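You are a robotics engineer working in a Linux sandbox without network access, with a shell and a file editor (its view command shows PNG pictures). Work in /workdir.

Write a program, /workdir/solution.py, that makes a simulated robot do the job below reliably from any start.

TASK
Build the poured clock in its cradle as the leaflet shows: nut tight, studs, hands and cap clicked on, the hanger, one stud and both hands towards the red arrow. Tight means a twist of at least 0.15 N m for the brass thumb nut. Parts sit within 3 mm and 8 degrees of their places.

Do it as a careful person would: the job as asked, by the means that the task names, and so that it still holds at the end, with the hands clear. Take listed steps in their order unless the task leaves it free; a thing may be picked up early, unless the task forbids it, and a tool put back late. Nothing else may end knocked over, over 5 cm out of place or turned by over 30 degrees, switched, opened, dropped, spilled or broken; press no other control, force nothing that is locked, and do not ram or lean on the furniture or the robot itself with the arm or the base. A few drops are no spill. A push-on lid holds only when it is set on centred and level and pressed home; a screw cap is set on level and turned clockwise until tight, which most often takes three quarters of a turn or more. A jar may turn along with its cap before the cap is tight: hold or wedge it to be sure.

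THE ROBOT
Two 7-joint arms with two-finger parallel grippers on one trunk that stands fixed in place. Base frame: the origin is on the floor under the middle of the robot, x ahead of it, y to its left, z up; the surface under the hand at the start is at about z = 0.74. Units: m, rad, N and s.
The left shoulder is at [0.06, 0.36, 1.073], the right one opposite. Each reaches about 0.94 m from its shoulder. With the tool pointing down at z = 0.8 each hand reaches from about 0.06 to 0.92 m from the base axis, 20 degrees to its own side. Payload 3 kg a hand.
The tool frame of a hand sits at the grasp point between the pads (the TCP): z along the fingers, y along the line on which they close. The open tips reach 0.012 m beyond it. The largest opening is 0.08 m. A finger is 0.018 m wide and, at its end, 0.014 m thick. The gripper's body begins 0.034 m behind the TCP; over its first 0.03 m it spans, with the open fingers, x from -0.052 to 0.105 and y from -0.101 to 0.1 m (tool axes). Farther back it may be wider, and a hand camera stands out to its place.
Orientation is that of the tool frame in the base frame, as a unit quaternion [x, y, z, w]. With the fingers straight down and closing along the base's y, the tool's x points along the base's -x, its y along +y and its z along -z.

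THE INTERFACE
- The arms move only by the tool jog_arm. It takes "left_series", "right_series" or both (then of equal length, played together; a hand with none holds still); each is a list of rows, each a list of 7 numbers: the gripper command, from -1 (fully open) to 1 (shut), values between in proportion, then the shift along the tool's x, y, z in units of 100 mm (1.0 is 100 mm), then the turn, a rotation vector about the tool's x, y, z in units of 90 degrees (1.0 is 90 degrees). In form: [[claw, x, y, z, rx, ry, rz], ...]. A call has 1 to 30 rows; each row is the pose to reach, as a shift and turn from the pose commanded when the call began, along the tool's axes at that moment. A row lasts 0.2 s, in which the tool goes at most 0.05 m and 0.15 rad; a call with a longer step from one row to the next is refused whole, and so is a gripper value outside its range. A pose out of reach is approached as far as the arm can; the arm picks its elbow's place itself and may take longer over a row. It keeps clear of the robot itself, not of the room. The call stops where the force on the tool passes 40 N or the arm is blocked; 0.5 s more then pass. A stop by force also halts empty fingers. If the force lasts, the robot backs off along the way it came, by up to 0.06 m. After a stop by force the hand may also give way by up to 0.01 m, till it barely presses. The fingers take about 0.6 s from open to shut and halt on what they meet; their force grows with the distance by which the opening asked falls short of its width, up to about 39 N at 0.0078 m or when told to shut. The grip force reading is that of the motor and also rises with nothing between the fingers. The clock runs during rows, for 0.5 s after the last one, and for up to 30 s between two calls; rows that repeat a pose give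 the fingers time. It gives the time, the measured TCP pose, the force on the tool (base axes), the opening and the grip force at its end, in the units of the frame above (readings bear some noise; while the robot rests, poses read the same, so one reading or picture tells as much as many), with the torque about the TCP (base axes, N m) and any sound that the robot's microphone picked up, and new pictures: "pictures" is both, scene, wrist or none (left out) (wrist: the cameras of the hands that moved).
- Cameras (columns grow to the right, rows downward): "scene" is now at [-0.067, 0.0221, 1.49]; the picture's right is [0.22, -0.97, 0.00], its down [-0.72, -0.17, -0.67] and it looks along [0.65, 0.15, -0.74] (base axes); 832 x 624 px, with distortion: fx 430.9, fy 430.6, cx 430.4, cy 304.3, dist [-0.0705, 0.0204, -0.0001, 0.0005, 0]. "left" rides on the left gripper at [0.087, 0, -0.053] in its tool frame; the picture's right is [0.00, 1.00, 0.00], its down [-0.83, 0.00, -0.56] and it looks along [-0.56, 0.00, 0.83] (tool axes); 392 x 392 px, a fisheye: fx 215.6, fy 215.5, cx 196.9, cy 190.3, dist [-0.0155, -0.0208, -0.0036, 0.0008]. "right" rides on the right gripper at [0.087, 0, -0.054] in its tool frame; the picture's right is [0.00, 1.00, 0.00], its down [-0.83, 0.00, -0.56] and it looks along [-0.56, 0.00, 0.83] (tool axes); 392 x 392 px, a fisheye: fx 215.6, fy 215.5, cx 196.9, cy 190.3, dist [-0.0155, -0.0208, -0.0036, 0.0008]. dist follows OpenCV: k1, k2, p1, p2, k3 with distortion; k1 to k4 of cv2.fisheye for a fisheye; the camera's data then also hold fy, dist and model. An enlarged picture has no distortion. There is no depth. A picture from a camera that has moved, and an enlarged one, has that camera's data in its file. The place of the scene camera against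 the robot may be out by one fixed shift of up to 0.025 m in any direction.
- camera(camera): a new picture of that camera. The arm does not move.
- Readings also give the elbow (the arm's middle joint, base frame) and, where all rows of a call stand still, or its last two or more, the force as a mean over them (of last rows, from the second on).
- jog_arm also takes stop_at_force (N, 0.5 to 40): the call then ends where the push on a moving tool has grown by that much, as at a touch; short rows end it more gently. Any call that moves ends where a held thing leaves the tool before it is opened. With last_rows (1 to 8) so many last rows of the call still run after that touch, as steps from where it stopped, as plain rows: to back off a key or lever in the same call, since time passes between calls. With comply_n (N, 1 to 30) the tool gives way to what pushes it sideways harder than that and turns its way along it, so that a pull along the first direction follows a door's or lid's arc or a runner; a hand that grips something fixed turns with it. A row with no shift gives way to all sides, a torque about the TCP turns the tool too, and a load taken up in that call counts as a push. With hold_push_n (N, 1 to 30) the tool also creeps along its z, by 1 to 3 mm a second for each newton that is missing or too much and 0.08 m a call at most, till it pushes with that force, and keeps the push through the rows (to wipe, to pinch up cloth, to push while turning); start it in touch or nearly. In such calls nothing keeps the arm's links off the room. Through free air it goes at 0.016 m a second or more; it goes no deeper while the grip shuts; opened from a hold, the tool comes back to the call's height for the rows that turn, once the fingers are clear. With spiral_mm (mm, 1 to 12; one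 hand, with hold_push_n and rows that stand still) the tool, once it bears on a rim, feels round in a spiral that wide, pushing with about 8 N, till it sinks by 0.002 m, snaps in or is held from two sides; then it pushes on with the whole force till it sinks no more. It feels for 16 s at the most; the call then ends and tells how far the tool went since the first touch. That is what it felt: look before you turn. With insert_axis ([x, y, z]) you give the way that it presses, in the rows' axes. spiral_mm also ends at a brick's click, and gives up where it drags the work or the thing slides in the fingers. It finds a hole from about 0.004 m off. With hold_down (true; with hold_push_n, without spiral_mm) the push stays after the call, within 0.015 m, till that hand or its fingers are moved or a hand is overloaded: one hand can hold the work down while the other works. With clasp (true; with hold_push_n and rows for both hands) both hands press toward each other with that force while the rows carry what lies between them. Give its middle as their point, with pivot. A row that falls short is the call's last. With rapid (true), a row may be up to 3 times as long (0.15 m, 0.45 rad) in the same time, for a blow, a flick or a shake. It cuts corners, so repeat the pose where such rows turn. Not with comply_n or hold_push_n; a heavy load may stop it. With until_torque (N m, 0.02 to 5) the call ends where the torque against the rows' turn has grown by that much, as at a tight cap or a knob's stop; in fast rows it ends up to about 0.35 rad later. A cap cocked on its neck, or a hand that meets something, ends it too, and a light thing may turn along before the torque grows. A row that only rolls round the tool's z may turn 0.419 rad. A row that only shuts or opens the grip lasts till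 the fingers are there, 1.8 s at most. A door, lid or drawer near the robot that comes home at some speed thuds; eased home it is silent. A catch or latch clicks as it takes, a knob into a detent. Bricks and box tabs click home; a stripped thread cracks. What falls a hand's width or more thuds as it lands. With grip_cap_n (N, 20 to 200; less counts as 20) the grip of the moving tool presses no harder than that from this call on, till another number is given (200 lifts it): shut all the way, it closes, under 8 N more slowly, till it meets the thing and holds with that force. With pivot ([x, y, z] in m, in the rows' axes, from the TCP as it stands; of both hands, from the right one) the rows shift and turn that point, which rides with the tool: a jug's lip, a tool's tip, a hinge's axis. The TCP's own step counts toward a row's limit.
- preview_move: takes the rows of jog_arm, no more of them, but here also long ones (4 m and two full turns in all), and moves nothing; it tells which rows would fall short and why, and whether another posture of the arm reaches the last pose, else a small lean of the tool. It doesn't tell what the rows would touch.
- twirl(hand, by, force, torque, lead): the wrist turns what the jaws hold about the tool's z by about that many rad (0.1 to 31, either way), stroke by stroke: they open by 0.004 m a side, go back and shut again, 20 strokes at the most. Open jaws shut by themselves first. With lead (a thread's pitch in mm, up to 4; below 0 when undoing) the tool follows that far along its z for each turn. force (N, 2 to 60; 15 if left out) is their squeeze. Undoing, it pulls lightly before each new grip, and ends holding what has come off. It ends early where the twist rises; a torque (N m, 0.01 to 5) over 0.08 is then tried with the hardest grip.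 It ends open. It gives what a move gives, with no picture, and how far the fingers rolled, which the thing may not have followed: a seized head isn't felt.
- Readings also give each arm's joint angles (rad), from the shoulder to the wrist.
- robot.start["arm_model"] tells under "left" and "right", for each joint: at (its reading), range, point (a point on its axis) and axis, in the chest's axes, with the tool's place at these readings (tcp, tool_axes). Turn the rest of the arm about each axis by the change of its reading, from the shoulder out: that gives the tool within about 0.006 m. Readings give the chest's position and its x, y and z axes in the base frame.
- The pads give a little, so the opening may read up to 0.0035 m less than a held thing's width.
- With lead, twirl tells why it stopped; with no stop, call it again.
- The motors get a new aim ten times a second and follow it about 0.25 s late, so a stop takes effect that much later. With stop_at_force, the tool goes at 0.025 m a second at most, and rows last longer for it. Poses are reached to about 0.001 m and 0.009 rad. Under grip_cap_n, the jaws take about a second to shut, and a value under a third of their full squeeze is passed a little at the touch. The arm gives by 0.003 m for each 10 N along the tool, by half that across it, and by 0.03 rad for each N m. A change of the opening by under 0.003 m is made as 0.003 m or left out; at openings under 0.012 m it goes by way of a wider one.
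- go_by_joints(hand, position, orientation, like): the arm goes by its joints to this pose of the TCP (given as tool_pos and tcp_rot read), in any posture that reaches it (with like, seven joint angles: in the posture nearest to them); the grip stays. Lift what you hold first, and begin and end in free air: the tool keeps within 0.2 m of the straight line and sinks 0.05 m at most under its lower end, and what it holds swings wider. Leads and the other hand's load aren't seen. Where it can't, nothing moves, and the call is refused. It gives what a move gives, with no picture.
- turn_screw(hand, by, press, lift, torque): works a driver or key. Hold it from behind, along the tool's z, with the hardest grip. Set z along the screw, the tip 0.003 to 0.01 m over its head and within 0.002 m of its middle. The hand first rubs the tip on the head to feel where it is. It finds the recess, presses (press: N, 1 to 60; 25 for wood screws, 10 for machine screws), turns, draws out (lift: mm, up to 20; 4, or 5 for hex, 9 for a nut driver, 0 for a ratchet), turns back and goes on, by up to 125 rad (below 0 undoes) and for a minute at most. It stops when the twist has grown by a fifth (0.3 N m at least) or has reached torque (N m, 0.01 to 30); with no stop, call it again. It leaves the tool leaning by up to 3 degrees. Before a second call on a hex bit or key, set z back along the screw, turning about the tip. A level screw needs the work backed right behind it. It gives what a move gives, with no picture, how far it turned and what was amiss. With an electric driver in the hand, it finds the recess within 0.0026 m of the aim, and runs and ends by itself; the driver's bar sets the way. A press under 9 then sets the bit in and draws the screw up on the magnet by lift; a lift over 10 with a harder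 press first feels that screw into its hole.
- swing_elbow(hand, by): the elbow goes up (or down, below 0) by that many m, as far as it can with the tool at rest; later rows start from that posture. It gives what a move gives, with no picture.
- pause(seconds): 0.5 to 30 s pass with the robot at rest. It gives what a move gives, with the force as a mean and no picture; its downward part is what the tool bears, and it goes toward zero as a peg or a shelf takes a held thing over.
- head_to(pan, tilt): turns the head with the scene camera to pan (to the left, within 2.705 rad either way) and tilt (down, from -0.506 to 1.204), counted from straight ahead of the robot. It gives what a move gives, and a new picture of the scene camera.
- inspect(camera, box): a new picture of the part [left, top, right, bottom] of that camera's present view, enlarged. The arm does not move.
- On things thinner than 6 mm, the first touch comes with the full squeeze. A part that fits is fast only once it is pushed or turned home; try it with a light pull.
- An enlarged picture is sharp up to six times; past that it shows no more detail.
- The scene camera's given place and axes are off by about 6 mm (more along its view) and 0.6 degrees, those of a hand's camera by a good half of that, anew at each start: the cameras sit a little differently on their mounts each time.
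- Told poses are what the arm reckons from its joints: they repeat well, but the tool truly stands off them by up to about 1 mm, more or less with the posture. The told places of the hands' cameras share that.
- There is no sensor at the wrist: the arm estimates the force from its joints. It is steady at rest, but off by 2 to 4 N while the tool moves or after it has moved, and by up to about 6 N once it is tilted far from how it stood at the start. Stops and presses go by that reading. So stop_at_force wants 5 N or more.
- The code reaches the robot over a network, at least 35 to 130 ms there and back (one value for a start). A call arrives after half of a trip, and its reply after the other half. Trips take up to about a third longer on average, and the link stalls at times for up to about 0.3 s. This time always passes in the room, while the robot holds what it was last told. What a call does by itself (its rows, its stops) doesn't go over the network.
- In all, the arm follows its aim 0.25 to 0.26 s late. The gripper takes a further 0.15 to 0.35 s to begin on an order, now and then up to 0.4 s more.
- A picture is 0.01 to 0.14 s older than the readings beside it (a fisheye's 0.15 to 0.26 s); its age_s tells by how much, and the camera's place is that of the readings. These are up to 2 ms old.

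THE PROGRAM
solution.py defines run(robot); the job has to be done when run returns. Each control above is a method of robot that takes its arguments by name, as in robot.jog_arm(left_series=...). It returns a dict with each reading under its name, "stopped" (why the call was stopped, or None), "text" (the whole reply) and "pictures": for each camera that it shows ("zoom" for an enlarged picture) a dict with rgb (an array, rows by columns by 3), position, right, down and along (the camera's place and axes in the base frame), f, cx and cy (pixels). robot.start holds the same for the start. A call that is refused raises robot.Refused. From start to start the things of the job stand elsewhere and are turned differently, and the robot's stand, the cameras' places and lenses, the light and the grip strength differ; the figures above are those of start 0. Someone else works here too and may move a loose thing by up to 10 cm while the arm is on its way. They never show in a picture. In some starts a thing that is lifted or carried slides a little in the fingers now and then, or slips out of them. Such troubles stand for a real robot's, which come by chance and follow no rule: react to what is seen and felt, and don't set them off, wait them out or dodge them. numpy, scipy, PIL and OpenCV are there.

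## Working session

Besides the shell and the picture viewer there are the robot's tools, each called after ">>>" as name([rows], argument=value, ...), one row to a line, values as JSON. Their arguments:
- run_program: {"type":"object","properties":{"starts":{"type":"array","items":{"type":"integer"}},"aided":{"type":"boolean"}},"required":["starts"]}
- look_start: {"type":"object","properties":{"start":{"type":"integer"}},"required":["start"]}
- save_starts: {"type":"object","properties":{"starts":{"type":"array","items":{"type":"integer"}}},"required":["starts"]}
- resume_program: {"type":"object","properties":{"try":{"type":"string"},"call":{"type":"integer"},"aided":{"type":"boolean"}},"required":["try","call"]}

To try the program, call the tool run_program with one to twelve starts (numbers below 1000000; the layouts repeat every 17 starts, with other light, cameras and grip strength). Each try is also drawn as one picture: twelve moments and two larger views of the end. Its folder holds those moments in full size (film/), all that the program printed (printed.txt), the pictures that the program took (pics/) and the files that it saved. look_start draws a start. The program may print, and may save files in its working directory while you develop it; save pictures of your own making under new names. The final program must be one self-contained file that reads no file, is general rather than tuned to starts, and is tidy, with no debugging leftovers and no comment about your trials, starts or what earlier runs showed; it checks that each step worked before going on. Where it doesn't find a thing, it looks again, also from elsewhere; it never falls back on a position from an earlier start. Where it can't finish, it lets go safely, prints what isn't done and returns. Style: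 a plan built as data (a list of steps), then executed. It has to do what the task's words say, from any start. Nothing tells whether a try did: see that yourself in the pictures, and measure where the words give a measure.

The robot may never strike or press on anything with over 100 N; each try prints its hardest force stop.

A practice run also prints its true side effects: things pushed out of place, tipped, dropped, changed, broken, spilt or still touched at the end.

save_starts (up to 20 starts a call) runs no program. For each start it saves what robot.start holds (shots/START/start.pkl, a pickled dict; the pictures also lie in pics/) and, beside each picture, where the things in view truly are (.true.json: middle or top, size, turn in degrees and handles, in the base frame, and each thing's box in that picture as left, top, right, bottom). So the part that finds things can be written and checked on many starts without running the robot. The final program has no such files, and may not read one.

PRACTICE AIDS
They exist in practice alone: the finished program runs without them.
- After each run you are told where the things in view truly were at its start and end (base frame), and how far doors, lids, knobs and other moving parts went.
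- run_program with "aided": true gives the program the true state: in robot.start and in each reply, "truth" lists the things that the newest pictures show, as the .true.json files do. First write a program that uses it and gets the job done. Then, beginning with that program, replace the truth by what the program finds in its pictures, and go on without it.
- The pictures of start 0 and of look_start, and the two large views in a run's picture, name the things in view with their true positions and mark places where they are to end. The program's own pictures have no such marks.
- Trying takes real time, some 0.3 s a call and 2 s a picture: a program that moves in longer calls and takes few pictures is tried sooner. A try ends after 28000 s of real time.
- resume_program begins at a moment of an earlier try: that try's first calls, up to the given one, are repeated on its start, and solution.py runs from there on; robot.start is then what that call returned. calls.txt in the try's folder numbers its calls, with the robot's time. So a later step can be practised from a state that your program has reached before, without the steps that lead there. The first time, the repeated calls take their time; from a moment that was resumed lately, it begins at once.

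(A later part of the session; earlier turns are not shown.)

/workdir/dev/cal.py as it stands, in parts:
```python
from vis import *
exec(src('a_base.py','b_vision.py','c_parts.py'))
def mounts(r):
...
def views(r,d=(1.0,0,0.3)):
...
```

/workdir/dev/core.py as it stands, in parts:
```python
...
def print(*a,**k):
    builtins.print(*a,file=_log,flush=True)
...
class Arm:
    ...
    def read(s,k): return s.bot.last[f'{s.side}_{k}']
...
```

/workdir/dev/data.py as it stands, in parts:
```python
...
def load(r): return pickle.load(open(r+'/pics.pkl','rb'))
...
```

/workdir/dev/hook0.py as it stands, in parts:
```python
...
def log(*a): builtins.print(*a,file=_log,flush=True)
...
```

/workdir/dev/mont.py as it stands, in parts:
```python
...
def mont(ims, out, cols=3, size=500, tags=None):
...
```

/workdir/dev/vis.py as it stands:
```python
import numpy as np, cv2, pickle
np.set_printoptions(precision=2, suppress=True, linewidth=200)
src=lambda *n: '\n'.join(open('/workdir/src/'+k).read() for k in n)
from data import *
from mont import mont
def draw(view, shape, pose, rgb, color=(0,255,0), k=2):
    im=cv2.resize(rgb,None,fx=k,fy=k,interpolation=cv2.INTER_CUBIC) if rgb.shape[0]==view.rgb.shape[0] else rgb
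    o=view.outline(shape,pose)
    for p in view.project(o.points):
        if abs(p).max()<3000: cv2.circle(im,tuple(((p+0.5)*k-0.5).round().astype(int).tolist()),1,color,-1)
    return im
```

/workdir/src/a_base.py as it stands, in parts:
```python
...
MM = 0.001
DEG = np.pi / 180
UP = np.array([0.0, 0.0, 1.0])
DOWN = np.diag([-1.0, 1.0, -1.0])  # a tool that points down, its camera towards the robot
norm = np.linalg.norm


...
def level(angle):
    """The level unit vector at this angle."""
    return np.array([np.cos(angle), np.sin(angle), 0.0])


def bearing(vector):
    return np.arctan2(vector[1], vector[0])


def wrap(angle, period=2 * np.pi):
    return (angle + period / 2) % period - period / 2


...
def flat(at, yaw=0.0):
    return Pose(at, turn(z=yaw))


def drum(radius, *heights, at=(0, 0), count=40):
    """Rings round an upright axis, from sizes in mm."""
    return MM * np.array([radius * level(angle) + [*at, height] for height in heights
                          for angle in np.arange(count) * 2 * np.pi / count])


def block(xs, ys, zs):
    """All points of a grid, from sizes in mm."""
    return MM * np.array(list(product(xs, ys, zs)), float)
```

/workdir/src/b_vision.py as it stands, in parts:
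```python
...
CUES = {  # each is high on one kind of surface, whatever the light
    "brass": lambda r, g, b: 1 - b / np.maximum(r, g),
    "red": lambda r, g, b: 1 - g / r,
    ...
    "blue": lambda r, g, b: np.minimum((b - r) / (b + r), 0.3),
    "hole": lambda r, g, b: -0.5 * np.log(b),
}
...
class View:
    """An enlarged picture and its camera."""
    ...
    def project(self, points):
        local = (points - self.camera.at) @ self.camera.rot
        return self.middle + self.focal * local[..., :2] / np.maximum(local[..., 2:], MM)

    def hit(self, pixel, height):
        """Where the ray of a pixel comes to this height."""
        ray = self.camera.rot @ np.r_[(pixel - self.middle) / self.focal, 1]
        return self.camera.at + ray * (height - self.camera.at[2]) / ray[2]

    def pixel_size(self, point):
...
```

View /tmp/m.png

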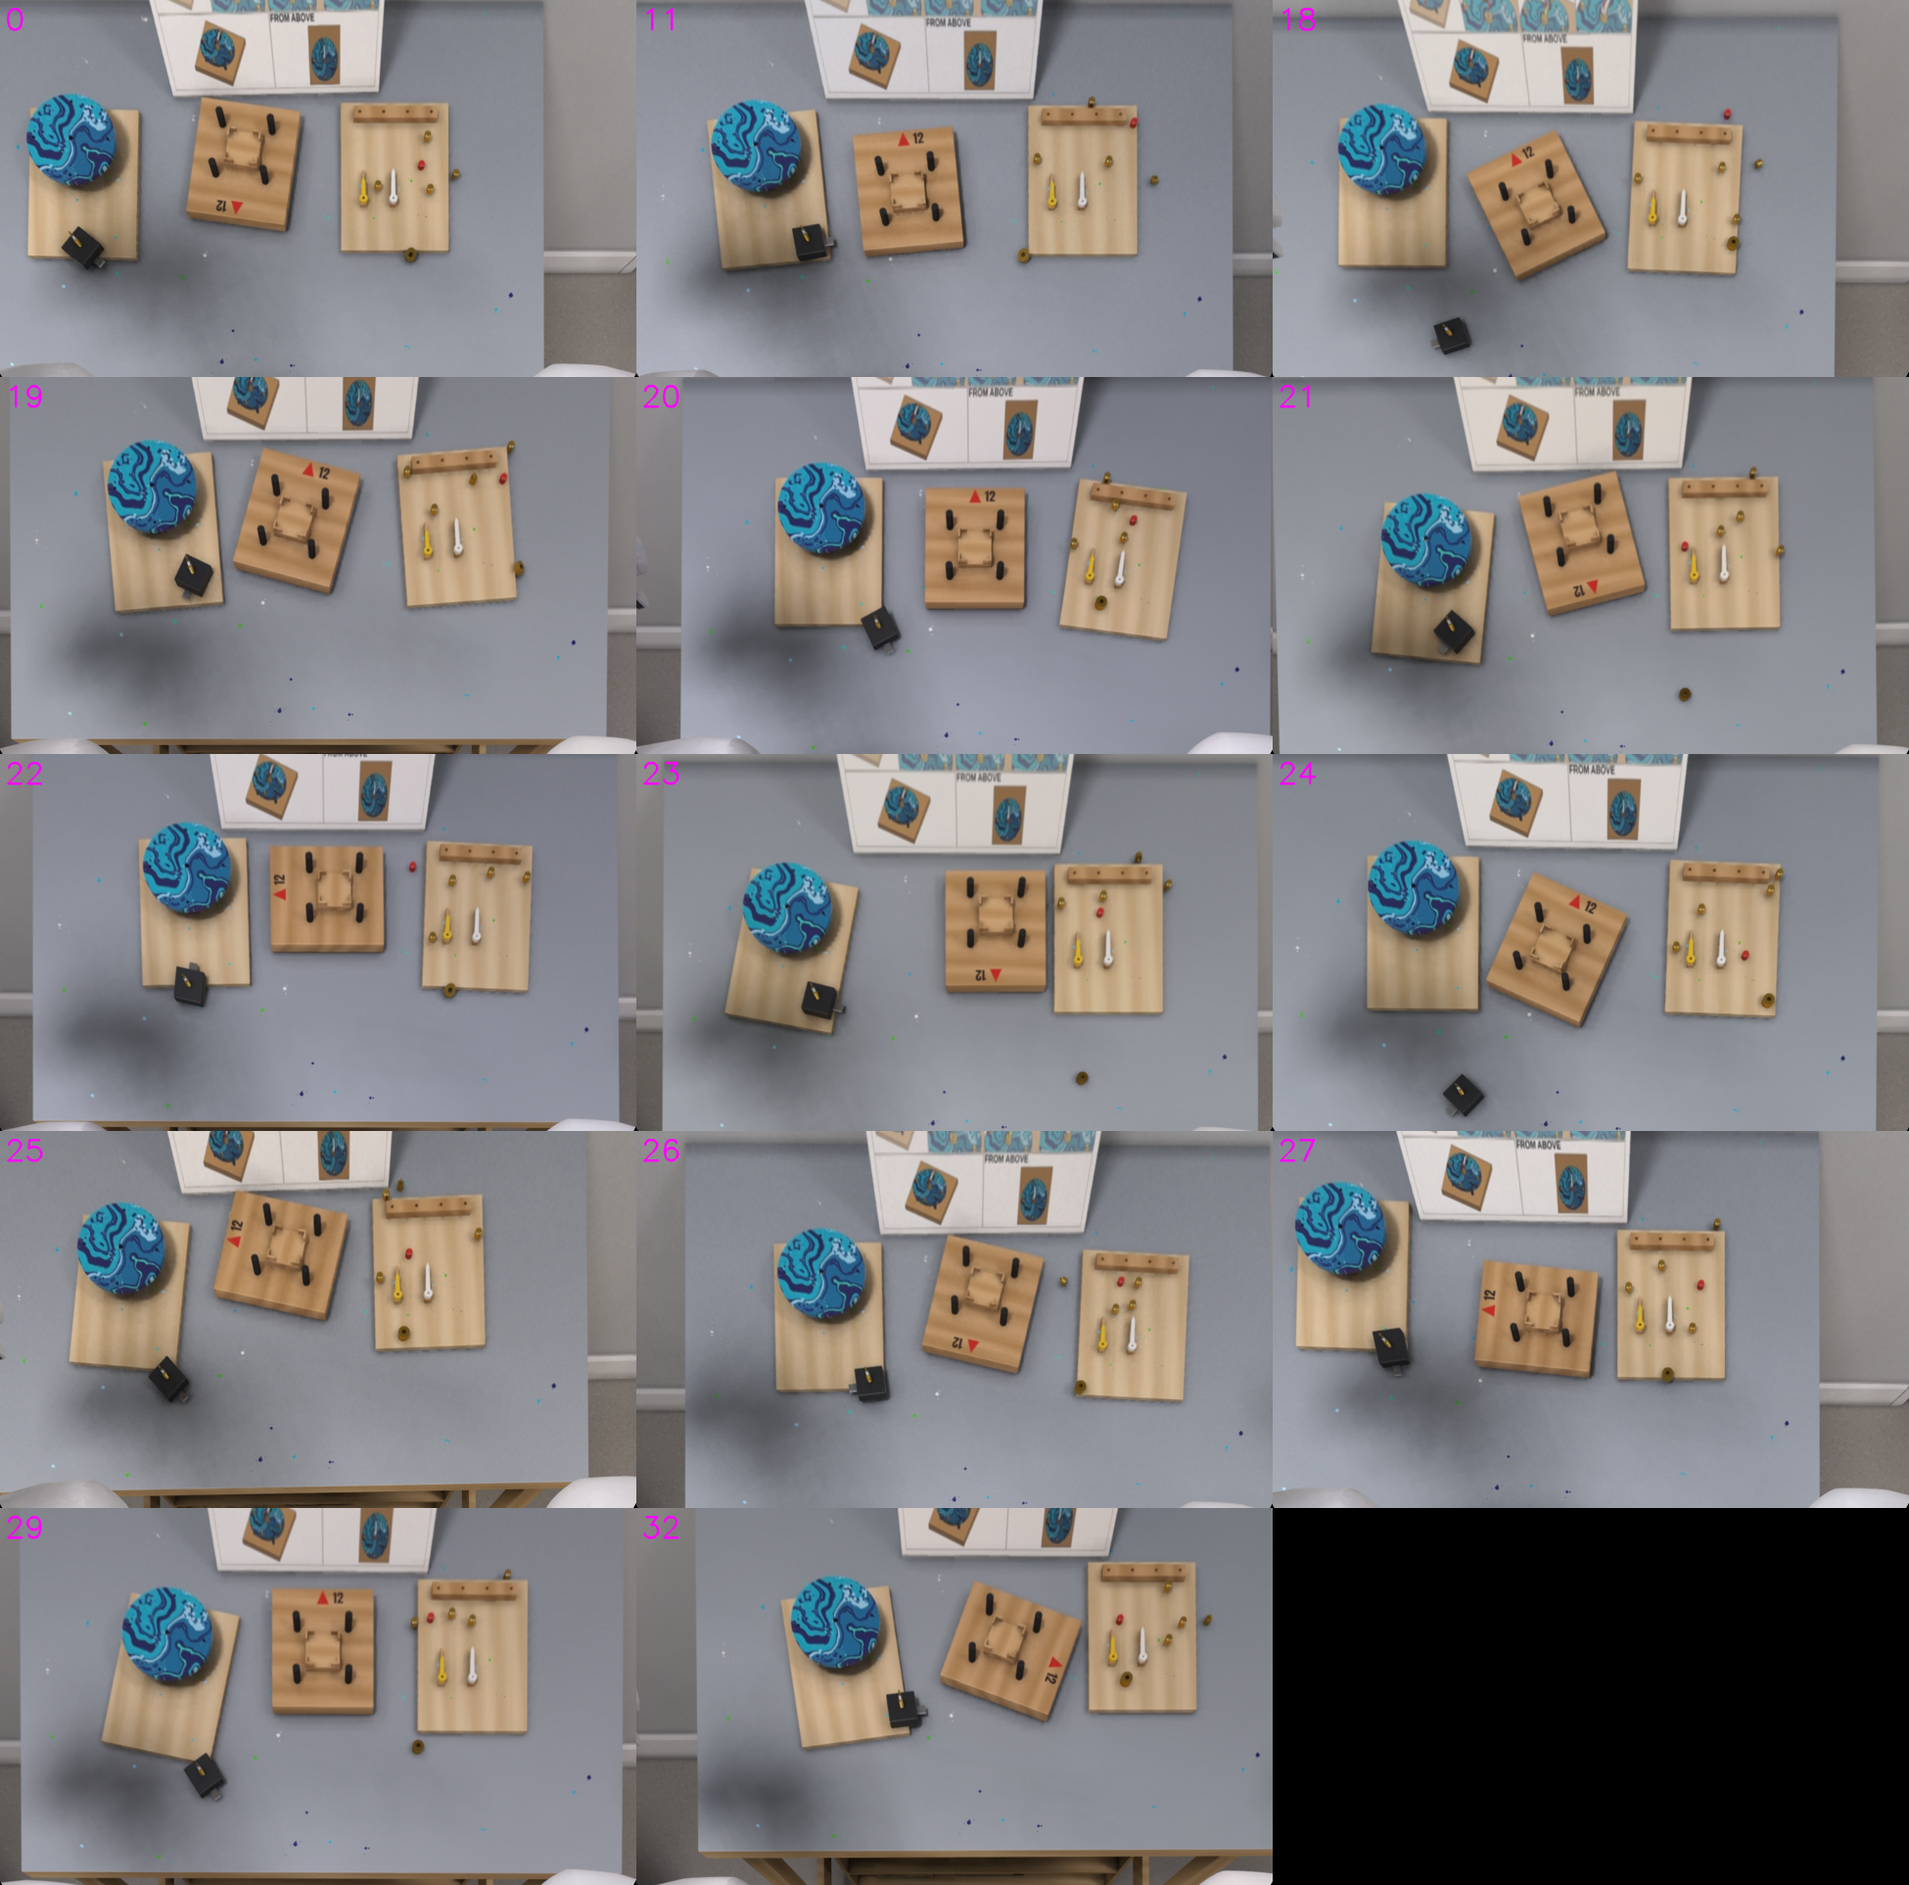

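```bash
cd /workdir/dev; cat > t12.py <<'EOF'
from cal import *
for r in RUNS:
    if num(r) in (11,24):
        P=load(r); seen=[]
        for i,p in enumerate(P):
            for t in (p['truth'] or []):
                if 'cradle' in t['name'] and (t['centre'],t['yaw']) not in seen: seen.append((t['centre'],t['yaw'])); print(num(r),i,t['centre'],t['yaw'])
st=pickle.load(open(RUNS[0]+'/start.pkl','rb')); print(st.keys()); print({k:(v if k!='rgb' else v.shape) for k,v in st['pictures']['left'].items()}); print({k:(v if k!='rgb' else v.shape) for k,v in st['pictures']['scene'].items()})
P=load(RUNS[0]); print({k:(v if k!='rgb' else v.shape) for k,v in P[8].items() if k not in('truth',)})
import glob
for r in RUNS[:1]:
    ims=[P[i]['rgb'] for i in (7,8,9,10,11,12)]
mont(ims,'/tmp/m.png',3,500)
EOF
python3 t12.py; head -30 /workdir/runs/025_start0/calls.txt | cut -c1-200; ls /workdir/runs/025_start0
```

```text
11 0 [0.649, 0.102, 0.763] -85.0
11 8 [0.634, 0.029, 0.763] -81.0
11 9 [0.632, 0.017, 0.763] -81.0
24 0 [0.641, 0.084, 0.763] -114.0
24 8 [0.576, 0.096, 0.763] -112.0
24 9 [0.563, 0.097, 0.763] -111.0
dict_keys(['stopped', 'text', 'time', 'left_tool_pos', 'left_tcp_rot', 'left_ft_force', 'left_moment', 'left_grip_width', 'left_grip_force', 'left_joint angles', 'left_elbow', 'right_tool_pos', 'right_tcp_rot', 'right_ft_force', 'right_moment', 'right_grip_width', 'right_grip_force', 'right_joint angles', 'right_elbow', 'chest position', 'chest axes', 'head pan, tilt', 'truth', 'pictures', 'arm_model'])
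{'position': array([0.46, 0.27, 1.04]), 'right': array([-0.,  1., -0.]), 'down': array([0.83, 0.  , 0.56]), 'along': array([ 0.56,  0.  , -0.83]), 'f': 215.6, 'cx': 196.9, 'cy': 190.3, 'fy': 215.5, 'dist': array([-0.02, -0.02, -0.  ,  0.  ]), 'model': 'fisheye', 'age_s': 0.233, 'rgb': (392, 392, 3)}
{'position': array([-0.07,  0.02,  1.49]), 'right': array([ 0.22, -0.97,  0.  ]), 'down': array([-0.72, -0.17, -0.67]), 'along': array([ 0.65,  0.15, -0.74]), 'f': 430.9, 'cx': 430.4, 'cy': 304.3, 'fy': 430.6, 'dist': array([-0.07,  0.02, -0.  ,  0.  ,  0.  ]), 'model': 'radial', 'age_s': 0.036, 'rgb': (624, 832, 3)}
{'position': array([0.62, 0.2 , 0.91]), 'right': array([0.31, 0.95, 0.  ]), 'down': array([ 0.79, -0.26,  0.56]), 'along': array([ 0.53, -0.17, -0.83]), 'f': 187.2, 'cx': 266.7, 'cy': 220.1, 'age_s': 0.215, 'rgb': (392, 392, 3), 'tag': 'cradle', 'cam': 'left', 'w': 0.0801, 'thing': {'name': 'clock cradle', 'centre': [0.697, 0.156, 0.763], 'size': [0.2, 0.23, 0.046], 'yaw': 82.0, 'tilt': 0, 'foot_top_z': [0.74, 0.786]}}
1 5.2 s jog_arm
2 5.3 s inspect
3 7.1 s jog_arm
4 8.1 s jog_arm
5 8.2 s inspect
6 10.1 s jog_arm
7 15.3 s jog_arm
8 15.4 s inspect
9 16.6 s jog_arm
10 17.6 s jog_arm
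11 17.7 s inspect
12 19.1 s jog_arm
13 20.4 s head_to
14 20.5 s inspect
15 20.6 s inspect
16 27.2 s jog_arm
17 28.3 s jog_arm
18 28.4 s inspect
19 29.8 s jog_arm
20 29.9 s inspect
21 34.5 s jog_arm
22 34.6 s inspect
23 36.0 s jog_arm
24 36.1 s inspect
25 39.4 s jog_arm
26 39.5 s inspect
27 40.9 s jog_arm
28 41.0 s inspect
29 45.6 s jog_arm
30 52.0 s jog_arm
calls.txt
film
film.png
log.txt
pics
pics.pkl
printed.txt
solution.py
start.pkl
```

View /tmp/m.png

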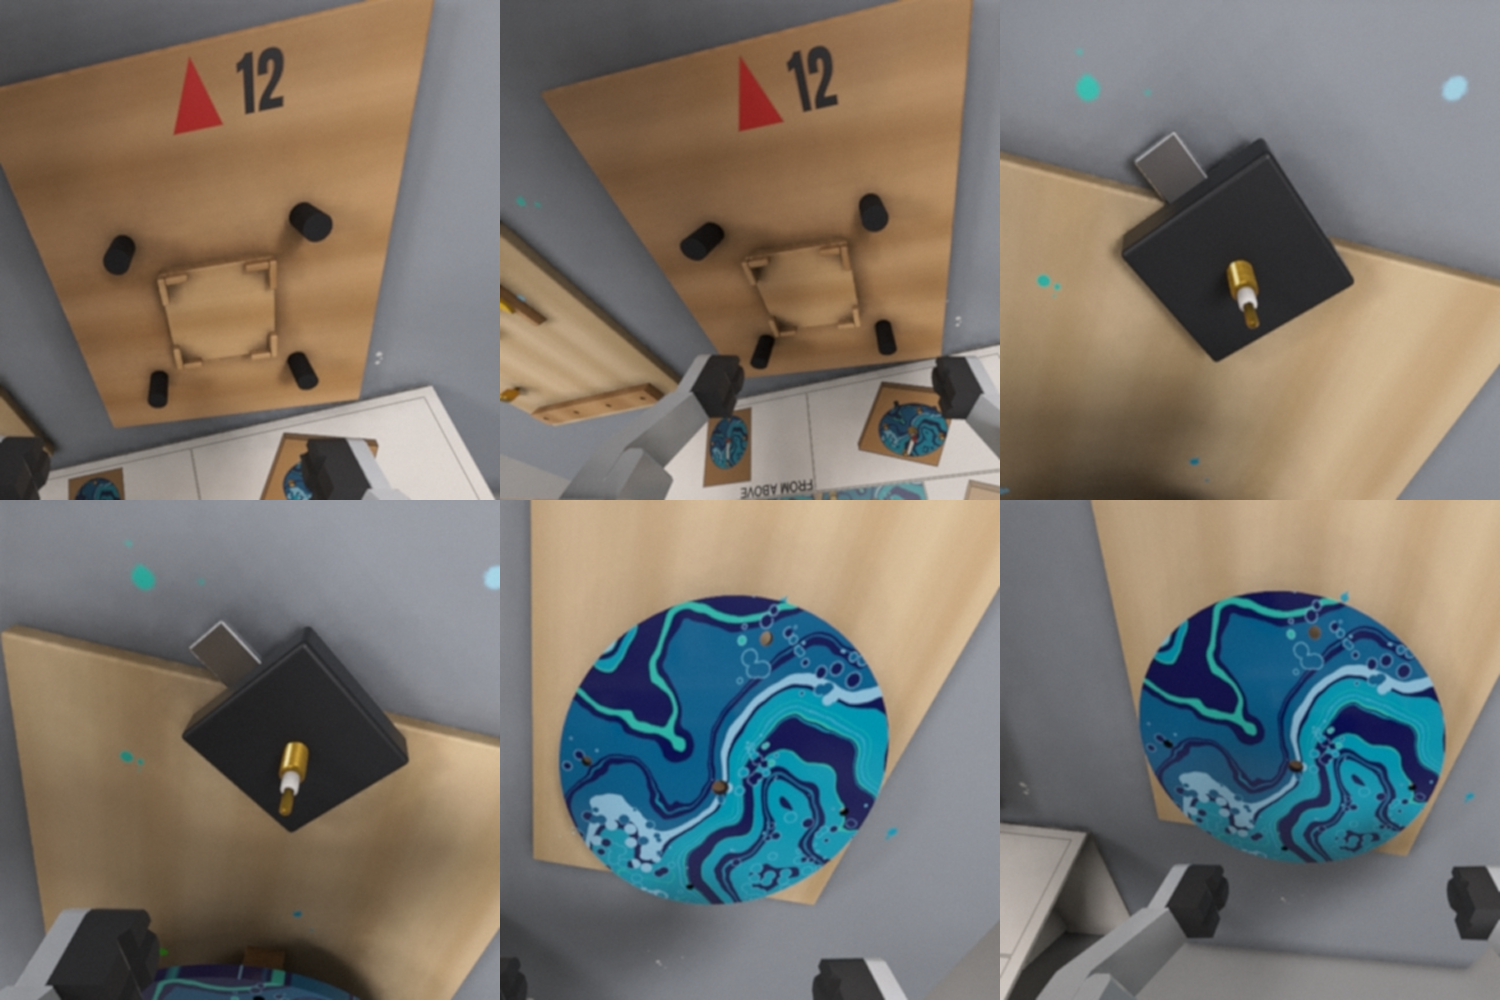

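```bash
cd /workdir/src; python3 - <<'EOF'
import re
s=open('b_vision.py').read()
s=s.replace('''"brass": lambda r, g, b: 1 - b / np.maximum(r, g),''','''"brass": lambda r, g, b: np.maximum(1 - b / np.maximum(r, g), -0.1),''')
s=s.replace('''"hole": lambda r, g, b: -0.5 * np.log(b),''','''"hole": lambda r, g, b: -0.2 * np.log(np.maximum(b - 0.7 * r, 0) + 8),''')
s=s.replace('''    def hit(self, pixel, height):
        """Where the ray of a pixel comes to this height."""
        ray = self.camera.rot @ np.r_[(pixel - self.middle) / self.focal, 1]
        return self.camera.at + ray * (height - self.camera.at[2]) / ray[2]
''','''    def sample(self, points):
        """The colours at a grid of points, NaN where they are out of sight."""
        pixels = self.project(points).astype(np.float32)
        return cv2.remap(self.rgb, pixels, None, cv2.INTER_LINEAR, borderValue=(np.nan,) * 3)
''')
open('b_vision.py','w').write(s)
s=open('a_base.py').read()
s=s.replace("norm = np.linalg.norm\n","TABLE = 0.74  # about; each thing's height is measured\nnorm = np.linalg.norm\n")
open('a_base.py','w').write(s)
EOF
cat > e_survey.py <<'EOF'


# ---------------------------------------------------------------- the bench from afar

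BOARD = TABLE + 9 * MM
BENCH = np.dstack([*np.mgrid[270:1050, -660:700] * MM, np.full((780, 1360), BOARD)])  # a map with cells of 1 mm


def cells(points):
    """The rows and columns of the map for these points."""
    index = np.clip(np.rint((points[..., :2] - BENCH[0, 0, :2]) / MM), 0, np.array(BENCH.shape[:2]) - 1).astype(int)
    return index[..., 0], index[..., 1]


def morph(mask, operation, size):
    return cv2.morphologyEx(mask.astype(np.uint8), operation, np.ones((size, size), np.uint8)) > 0


def blobs(mask, least):
    """The patches of a mask that cover at least this many cells, with their holes filled."""
    contours, _ = cv2.findContours(mask.astype(np.uint8), cv2.RETR_EXTERNAL, cv2.CHAIN_APPROX_SIMPLE)
    large = [contour for contour in contours if cv2.contourArea(contour) >= least]
    return cv2.drawContours(np.zeros(mask.shape, np.uint8), large, -1, 1, cv2.FILLED) > 0


def spots(mask, radius):
    """The middles of the patches of a mask that are about this large or larger, the fullest first."""
    smooth = cv2.blur(cv2.blur(mask.astype(np.float32), (radius * 3 // 2 | 1,) * 2), (radius * 3 // 2 | 1,) * 2)
    tops = (smooth > 0.55) & (smooth >= cv2.dilate(smooth, np.ones((3 * radius | 1,) * 2, np.uint8)) - 0.02)
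    middles = np.rint(cv2.connectedComponentsWithStats(tops.astype(np.uint8))[3][1:]).astype(int)
    return [BENCH[row, column] for column, row in sorted(middles, key=lambda middle: -smooth[middle[1], middle[0]])]


def share(mask, points):
    return mask[cells(points)].mean()


class Terrain:
    """The height of whatever stands on each cell of the bench."""

    def __init__(self, heights, solids=()):
        self.heights, self.grown = heights.astype(np.float32), {}
        for solid in solids:
            outline = cv2.convexHull(np.int32(cells(solid)[::-1]).T)
            patch = cv2.fillConvexPoly(np.zeros_like(self.heights), outline, float(solid[:, 2].max()))
            self.heights = np.maximum(self.heights, patch)

    def clearance(self, points, margin):
        """How far the points stay above everything that is within the margin (mm) of them."""
        if margin not in self.grown:
            self.grown[margin] = cv2.dilate(self.heights, np.ones((2 * margin + 1,) * 2, np.uint8))
        return (points[..., 2] - self.grown[margin][cells(points)]).min(-1)


class Survey:
    """Where things lie, roughly, from views that one camera took from one place."""

    def __init__(self, views):
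        self.eye = views[0].camera.at
        rgb = np.fmax.reduce([view.sample(BENCH) for view in views])
        r, g, b = cv2.split(rgb / np.nanmedian(rgb[::4, ::4], axis=(0, 1)))
        white, red, gold = np.minimum(r, b) > 1.18, g < 0.45 * r, (b < 0.48 * g) & (r > 0.85 * g)
        sheet = blobs(morph(white & (b > 0.9 * r), cv2.MORPH_CLOSE, 7) & (BENCH[..., 0] > 0.7), 6000)
        leaflet = np.maximum.accumulate(sheet, axis=0)
        wood = morph(blobs(b < 0.82 * r, 1000) & ~leaflet, cv2.MORPH_OPEN, 25)
        brown = morph((b < 0.58 * r) & ~gold & ~leaflet, cv2.MORPH_OPEN, 7)
        blue = blobs(morph((b > 1.2 * r) & ~leaflet, cv2.MORPH_CLOSE, 5), 12000)
        self.ground = (TABLE + np.maximum(9 * MM * (wood & self.raised(wood, TABLE)), 1.6 * MM * leaflet.cumsum(0)))
        self.ground[brown & self.raised(brown, BOARD + 10 * MM)] = BOARD + 10 * MM
        self.blue, self.wood = blue, wood
        self.things = {kind: [] for kind in PARTS}
        for spot in spots(blue, 75)[:1]:
            self.add("face", spot, TABLE + 42 * MM)
        for spot in spots(blobs((np.maximum(r, b) < 0.42) & ~leaflet, 1500) & ~blue, 28):
            self.add("movement", spot)
        self.find_cradle(blobs(brown, 15000), spots(red & ~leaflet, 6))
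        self.find_pointers("white hand", white & ~leaflet & (b > 0.9 * r))
        yellow = gold & (g > 0.85) & (b < 0.36 * g)
        self.find_pointers("yellow hand", yellow & ~leaflet)
        for spot in spots(gold & ~leaflet, 7):
            if share(yellow, drum(4, 0) + spot) < 0.5:
                self.add("nut" if share(gold, drum(9.5, 0) + spot) > 0.75 else "stud", spot)

    def lifted(self, spot, height):
        """Where a thing is that shows at this spot of the map, if it is at this height."""
        return self.eye + (spot - self.eye) * (self.eye[2] - height) / (self.eye[2] - BOARD)

    def raised(self, mask, height):
        """The cells that a mask covers if what it shows is at this height."""
        return mask[cells(self.eye + (BENCH - self.eye) * (self.eye[2] - BOARD) / (self.eye[2] - height))]

    def add(self, kind, spot, height=None, yaw=0.0):
        part = PARTS[kind]
        if height is None:
            above = part.foot + part.height / 2
            on_board = self.wood[cells(self.lifted(spot, BOARD + above))]
            height = above + (TABLE + 52 * MM if self.blue[cells(spot)] else BOARD if on_board else TABLE)
        self.things[kind].append(flat(self.lifted(spot, height) - part.height / 2 * UP, yaw))

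    def find_cradle(self, brown, reds):
        """The arrow is the red spot on the cradle's board; any other one is the cap."""
        self.cradle, arrow = None, None
        for spot in spots(brown, 90)[:1]:
            middle = self.lifted(spot, TABLE + 9 * MM)
            reds = [(red, self.lifted(red, TABLE + 18 * MM) - middle) for red in reds]
            for red, offset in reds:
                if abs(norm(offset[:2]) - 94 * MM) < 12 * MM:
                    arrow = red
                    self.cradle = flat([*middle[:2], TABLE], bearing(offset)) + -15 * MM * level(bearing(offset))
            reds = [red for red, _ in reds]
        for red in reds:
            if red is not arrow:
                self.add("cap", red)

    def find_pointers(self, kind, mask):
        """A hand is a round hub with one blade and nothing else of its colour round it."""
        for spot in spots(morph(mask, cv2.MORPH_CLOSE, 5), 8):
            yaws = np.arange(0, 360, 2) * DEG
            blade = block(range(12, 36), [-1.5, 0, 1.5], [0])
            fills = np.array([share(mask, flat(spot, yaw)(blade)) for yaw in yaws])
            if fills.max() > 0.6 and fills.mean() < 0.2:
                self.add(kind, spot, yaw=bearing(sum(fill ** 4 * level(yaw) for fill, yaw in zip(fills, yaws))))
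EOF
cat > c_parts.py <<'EOF'


# ---------------------------------------------------------------- the parts

# A part's frame has its origin in the middle of the underside (for a stud: of its head), z along the shaft
# and x towards the hanger, the arrow or the tip. The cradle's origin is on the table, under the nest.

def pointer(cue, length):
    blade = np.vstack([block([x], [-half, half], [1.5, 4]) for x, half in ((4, 4.5), (length - 8, 3.5), (length, 0))])
    return [(cue, blade), (cue, drum(8.2, 0, 4))]


def facing_sides():
    """The edges of both finger pads, fully open, as their own camera sees them (tool frame)."""
    edges = MM * np.array([[(9.3, 41.5, 9.35), (9.3, 46.5, 9.35)], [(9.7, 48.75, 8.3), (9.7, 48.9, -4.2)],
                           [(8.5, 48, -5.7), (-6.5, 47.85, -5.7)], [(-7.6, 46, -5.63), (-7.6, 42, -5.63)]])
    return [("dark", (edge * [1, side, 1])[::side]) for edge in edges for side in (1, -1)]


PADS = facing_sides()
CASE = np.vstack([block([-27.7, 27.7], [-26.5, 26.5], [1, 14.6]), block([-26.5, 26.5], [-27.7, 27.7], [1, 14.6]),
                  block([-26.5, 26.5], [-26.5, 26.5], [0, 15.7])])
HANGER = block([28, 46], [-8, 8], [0, 2])
SHAFT = [("brass", drum(4.6, 16, 30)), (None, drum(2.5, 31, 38)), ("brass", drum(1.5, 38, 47))]
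BASE = [("brass", block([-100, 130], [-100, 100], [0, 18])),
        ("red", np.vstack([block([100], [-12, 12], [18]), block([127], [0], [18])]))]
POSTS = [("dark", drum(6.7, 21, 45.6, at=corner)) for corner in product((-50, 50), repeat=2)]
STUD = [("brass", np.vstack([drum(2.45, 0, -4), drum(1.5, -5.4)])),
        ("brass", np.vstack([drum(6.42, 0, 8), drum(5.7, 8.7)]))]

# width and height are those of the body that the fingers take; foot is how far it stands above the ground;
# spins is the number of turns about its axis in which it can be taken alike
Part = namedtuple("Part", "shape width height foot spins")
PARTS = {
    "movement": Part([("dark", CASE)] + SHAFT, 56 * MM, 16 * MM, 0, 4),
    "face": Part([("blue", drum(85, 0, 6, count=90))], 170 * MM, 6 * MM, 0, 0),
    "nut": Part([("brass", drum(11.2, 0, 9.1)), ("dark", drum(4.3, 9.1))], 22.5 * MM, 9 * MM, 0, 24),
    "stud": Part(STUD, 13 * MM, 8.7 * MM, 5.4 * MM, 24),
    "yellow hand": Part(pointer("brass", 42.7), 16 * MM, 4 * MM, 8 * MM, 2),
    "white hand": Part(pointer("white", 60.8), 16 * MM, 4 * MM, 8 * MM, 2),
    "cap": Part([("red", np.vstack([drum(6.46, 0.1, 8.1), drum(5.8, 8.75)]))], 13 * MM, 8.75 * MM, 0, 24),
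}
EOF
cd ../dev; cat > t13.py <<'EOF'
from cal import *
import time
exec(src('e_survey.py'))
KEY={'movement':'movement','face':'poured','nut':'nut','stud':'stud','yellow hand':'yellow','white hand':'white','cap':'cap'}
def origin(kind,t):
    c=np.array(t['centre']); d=level((t['yaw']+90)*DEG)
    return {'movement':c-9*MM*d-24*MM*UP,'face':c-3*MM*UP,'stud':c-1.6*MM*UP,'yellow hand':c-17.5*MM*d-2*MM*UP,'white hand':c-26.5*MM*d-2*MM*UP,'cradle':c-15*MM*d-23*MM*UP}.get(kind,c-4.5*MM*UP)
if __name__=='__main__':
  ims=[]
  for r in RUNS:
    P=load(r); T=P[4]['all']; t0=time.time(); S=Survey([View(P[5]),View(P[6])]); dt=time.time()-t0
    t=[t for t in T if 'cradle' in t['name']][0]
    out=f'{num(r)} {dt:.1f}s '
    if S.cradle is None: print(out,'NO CRADLE'); continue
    e0=(S.cradle.at-origin('cradle',t))*1000; out+=f"cradle {e0[:2].round()} {wrap(S.cradle.yaw-(t['yaw']+90)*DEG)/DEG:.1f}"
    for kind,key in KEY.items():
        ts=[t for t in T if key in t['name']]
        out+=f' |{kind[:3]}'+('' if len(ts)==len(S.things[kind]) else f' N={len(S.things[kind])}!!!')
        for t in ts:
            if S.things[kind]:
                p=min(S.things[kind],key=lambda p:norm((p.at-origin(kind,t))[:2]-e0[:2]*MM)); e=((p.at-origin(kind,t))*1000-e0*[1,1,0]).round().astype(int)
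                out+=' %d,%d,%d'%tuple(e)+(f" y{wrap(p.yaw-(t['yaw']+90)*DEG)/DEG:.0f}" if 'hand' in kind else '')
    print(out)
    im=cv2.applyColorMap(np.clip((S.ground-0.735)*8000,0,255).astype(np.uint8),cv2.COLORMAP_TURBO)[...,::-1].copy()
    for k in S.things:
        for p in S.things[k]: cv2.circle(im,tuple(int(c) for c in cells(p.at))[::-1],int(PARTS[k].width*500),(255,255,255),2)
    ims.append(cv2.resize(im[::-1,::-1],None,fx=.4,fy=.4,interpolation=cv2.INTER_AREA))
  ims+=[0*ims[0]]*(15-len(ims))
  cv2.imwrite('/tmp/m.png',np.vstack([np.hstack(ims[i:i+3]) for i in range(0,15,3)])[...,::-1])
EOF
python3 t13.py
```

```text
0 0.5s cradle [15. 26.] 0.1 |mov -3,-1,-9 |fac 0,2,0 |nut N=0!!! |stu -43,53,9 -4,-2,0 -4,-2,0 -4,-2,0 |yel -1,-2,0 y-1 |whi N=5!!! 2,-2,0 y-0 |cap -3,-2,0
11 0.3s cradle [10. 23.] -0.4 |mov -4,4,-9 |fac -1,4,0 |nut N=0!!! |stu N=1!!! -188,21,-9 -300,130,-9 -157,262,1 -183,164,-9 |yel -3,-5,0 y0 |whi -1,-6,0 y1 |cap -2,-6,1
18 0.3s cradle [-15. -13.] 0.3 |mov -3,0,0 |fac -2,0,0 |nut -7,0,0 |stu N=0!!! |yel -4,-1,0 y-0 |whi N=3!!! -3,-1,0 y-0 |cap -4,-3,0
19 0.3s cradle [32.  5.] -0.7 |mov -12,0,0 |fac -3,2,0 |nut N=0!!! |stu -5,-6,0 -6,-7,0 -5,-5,0 -76,69,9 |yel -4,-6,0 y1 |whi N=2!!! -2,-8,0 y1 |cap 0,-11,0
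20 0.3s cradle [ 22. -11.] -0.5 |mov 5,0,-5 |fac -3,-1,0 |nut -4,0,0 |stu N=1!!! -2,-1,0 -56,-18,0 64,16,0 76,-84,0 |yel -1,-1,0 y-0 |whi 0,-2,0 y0 |cap -3,-2,0
21 0.4s cradle [15. 11.] -0.3 |mov -15,1,0 |fac -7,7,0 |nut -5,-8,0 |stu N=0!!! |yel -1,-4,0 y0 |whi 2,-5,0 y0 |cap -2,-2,1
22 0.5s cradle [ 2. 11.] -1.9 |mov 13,0,-8 |fac 4,-2,0 |nut N=0!!! |stu N=2!!! -136,121,0 -118,42,0 -2,1,0 -127,195,0 |yel 1,2,0 y0 |whi 2,1,0 y2 |cap -3,1,0
23 0.4s cradle [-1. 16.] -0.4 |mov 4,6,-9 |fac 4,7,0 |nut -1,-1,0 |stu N=0!!! |yel 0,0,0 y-0 |whi 3,-1,0 y1 |cap -1,0,0
24 0.4s cradle [ 9. 17.] -0.7 |mov -12,4,0 |fac 5,7,0 |nut -11,-14,1 |stu N=2!!! -80,40,0 -7,-15,0 -6,-9,0 -39,2,0 |yel -5,-10,0 y-1 |whi N=3!!! -5,-13,0 y0 |cap -7,-14,0
25 0.4s cradle [35. -1.] -0.6 |mov -10,-5,-4 |fac -6,1,0 |nut 5,-6,0 |stu N=3!!! 5,-4,0 39,-33,-9 11,-6,0 4,-2,0 |yel 8,-5,0 y-0 |whi N=3!!! 12,-6,0 y-1 |cap 8,-5,0
26 0.4s cradle [-4. 28.] 0.5 |mov 5,-4,-9 |fac 1,-2,0 |nut 1,-2,1 |stu N=0!!! |yel 1,0,0 y1 |whi N=2!!! 2,-1,0 y2 |cap -3,1,0
27 0.4s cradle [28. 20.] -0.7 |mov 6,5,-6 |fac 5,5,0 |nut -7,-4,0 |stu N=3!!! -9,-4,0 -7,-3,0 -10,-4,0 -106,111,9 |yel -5,-4,0 y-0 |whi N=5!!! -4,-4,0 y0 |cap -9,-4,0
29 0.3s cradle [29. 21.] -0.2 |mov -4,5,-4 |fac 1,8,0 |nut -10,-4,0 |stu N=0!!! |yel -6,-5,0 y-1 |whi -4,-7,0 y1 |cap -4,-5,0
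32 0.3s cradle [15. -2.] 0.2 |mov N=4!!! 1,-3,-9 |fac -1,4,0 |nut -4,-2,0 |stu N=3!!! -8,1,0 -6,1,0 -5,-1,0 -40,28,0 |yel -1,-2,0 y1 |whi 2,-2,0 y-0 |cap -3,-1,1
```

View /tmp/m.png

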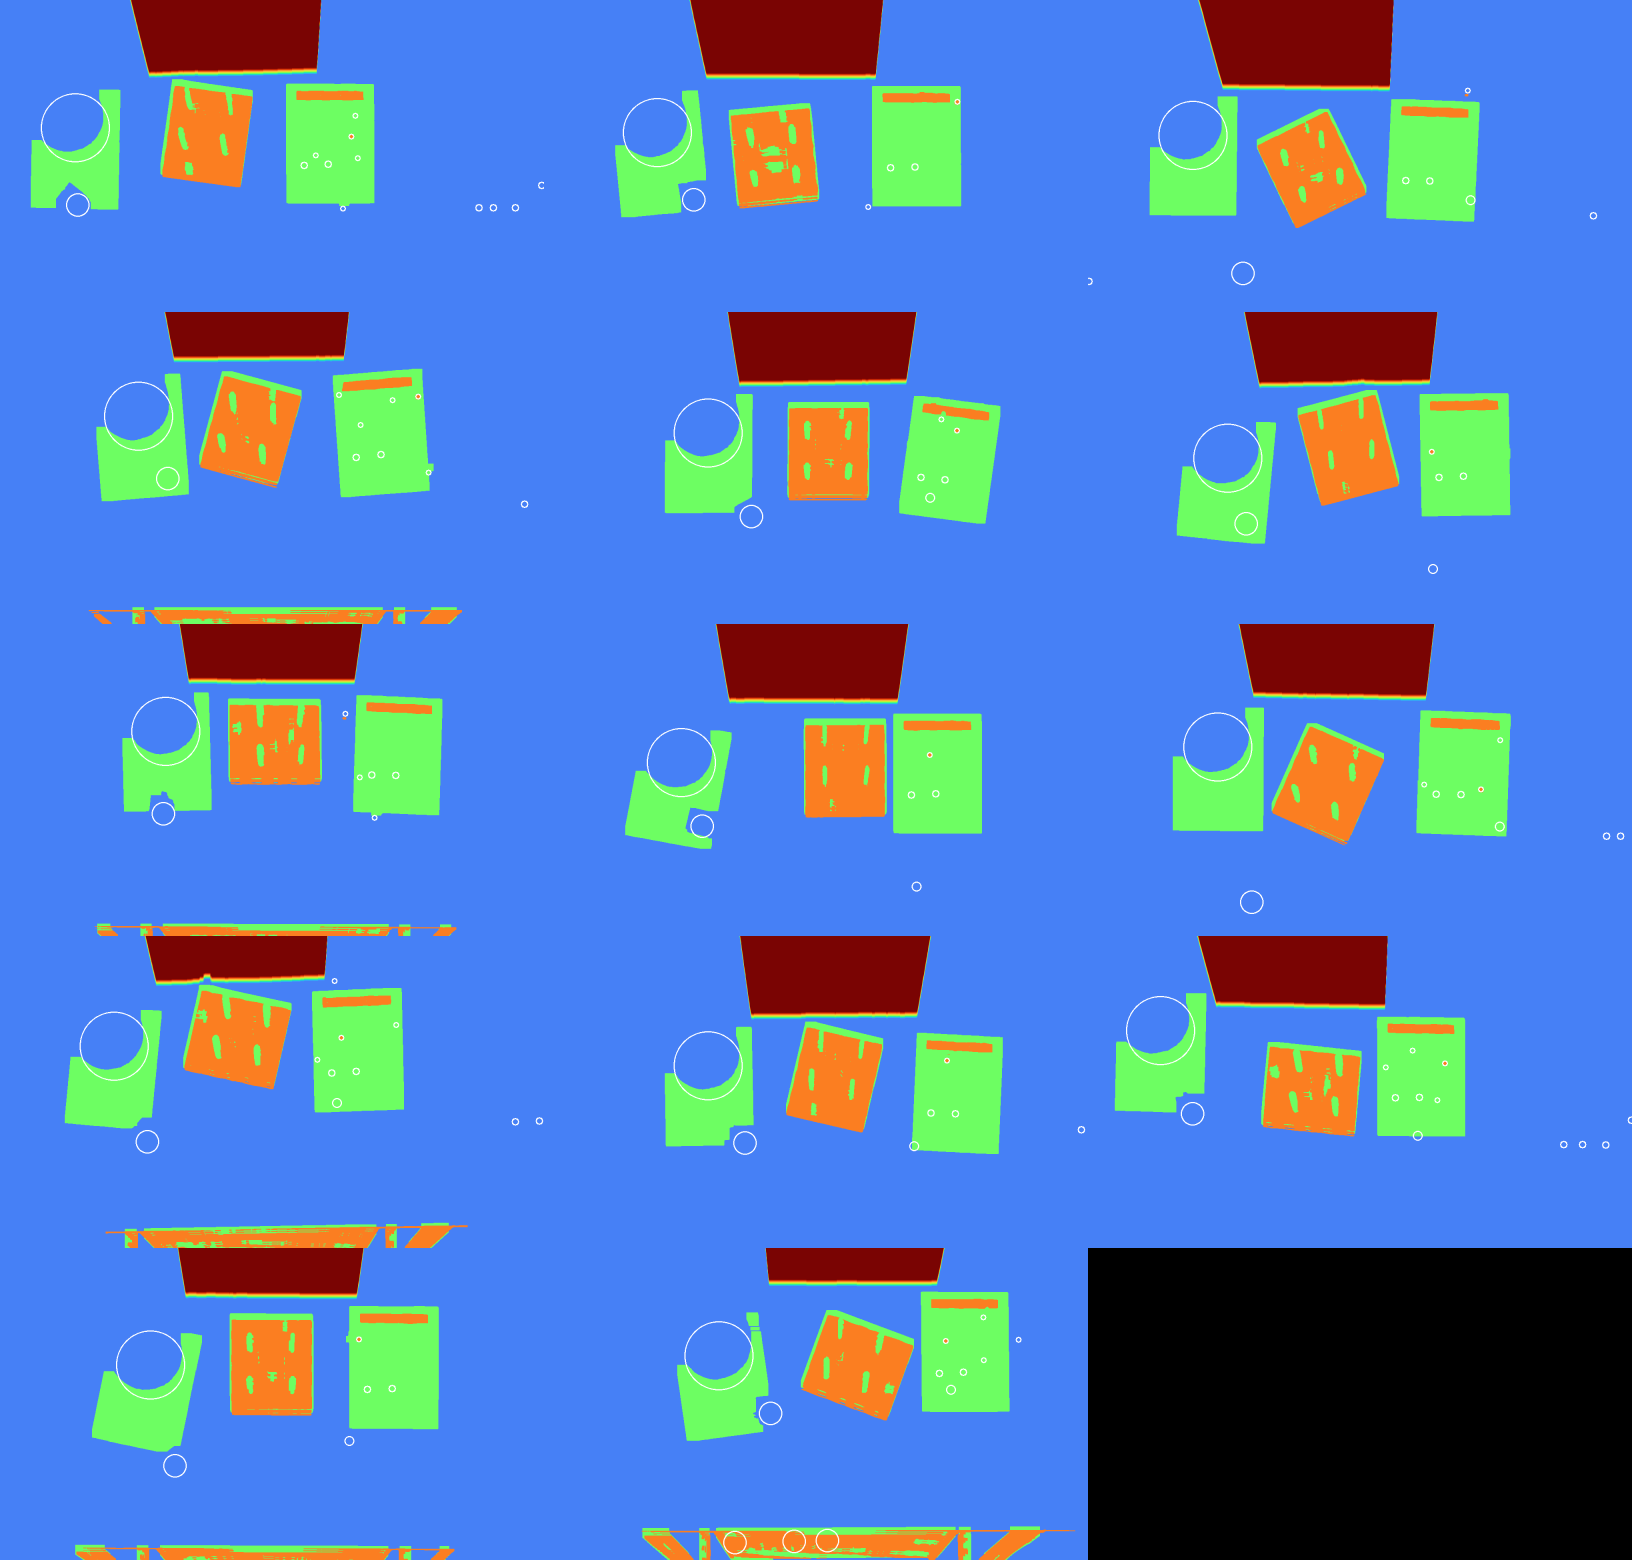

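```bash
cd /workdir/dev; cat > t14.py <<'EOF'
from t13 import *
rows=[]
for r in RUNS[1:9]:
    P=load(r); T=P[4]['all']; V=[View(P[5]),View(P[6])]; S=Survey(V)
    rgb=np.fmax.reduce([v.sample(BENCH) for v in V]); n=rgb/np.nanmedian(rgb[::4,::4],axis=(0,1))
    t=[t for t in T if 'cap' in t['name']][0]; e=S.things['cap'][0].at-origin('cap',t); e[2]=0
    row=[]
    for t in T:
        if any(k in t['name'] for k in ('stud','nut','yellow')):
            c=np.array(t['centre'])+e; c=S.eye+(c-S.eye)*(S.eye[2]-BOARD)/(S.eye[2]-c[2]); i,j=cells(c)
            q=n[i-22:i+22,j-22:j+22][::-1,::-1]; R,G,B=cv2.split(q.copy())
            row.append(np.hstack([np.clip(q*140,0,255).astype(np.uint8),cv2.applyColorMap(np.clip((1-B/G)*300,0,255).astype(np.uint8),cv2.COLORMAP_TURBO)[...,::-1]]))
    row+=[0*row[0]]*(6-len(row)); rows.append(np.hstack(row))
bar=cv2.applyColorMap(np.clip(np.tile(np.repeat(np.arange(0,.88,.1),60)[:528],(12,1))*300,0,255).astype(np.uint8),cv2.COLORMAP_TURBO)[...,::-1]
cv2.imwrite('/tmp/m.png',cv2.resize(np.vstack(rows+[bar]),None,fx=3,fy=3,interpolation=cv2.INTER_NEAREST)[...,::-1])
EOF
python3 t14.py
```

```text
(no output)
```

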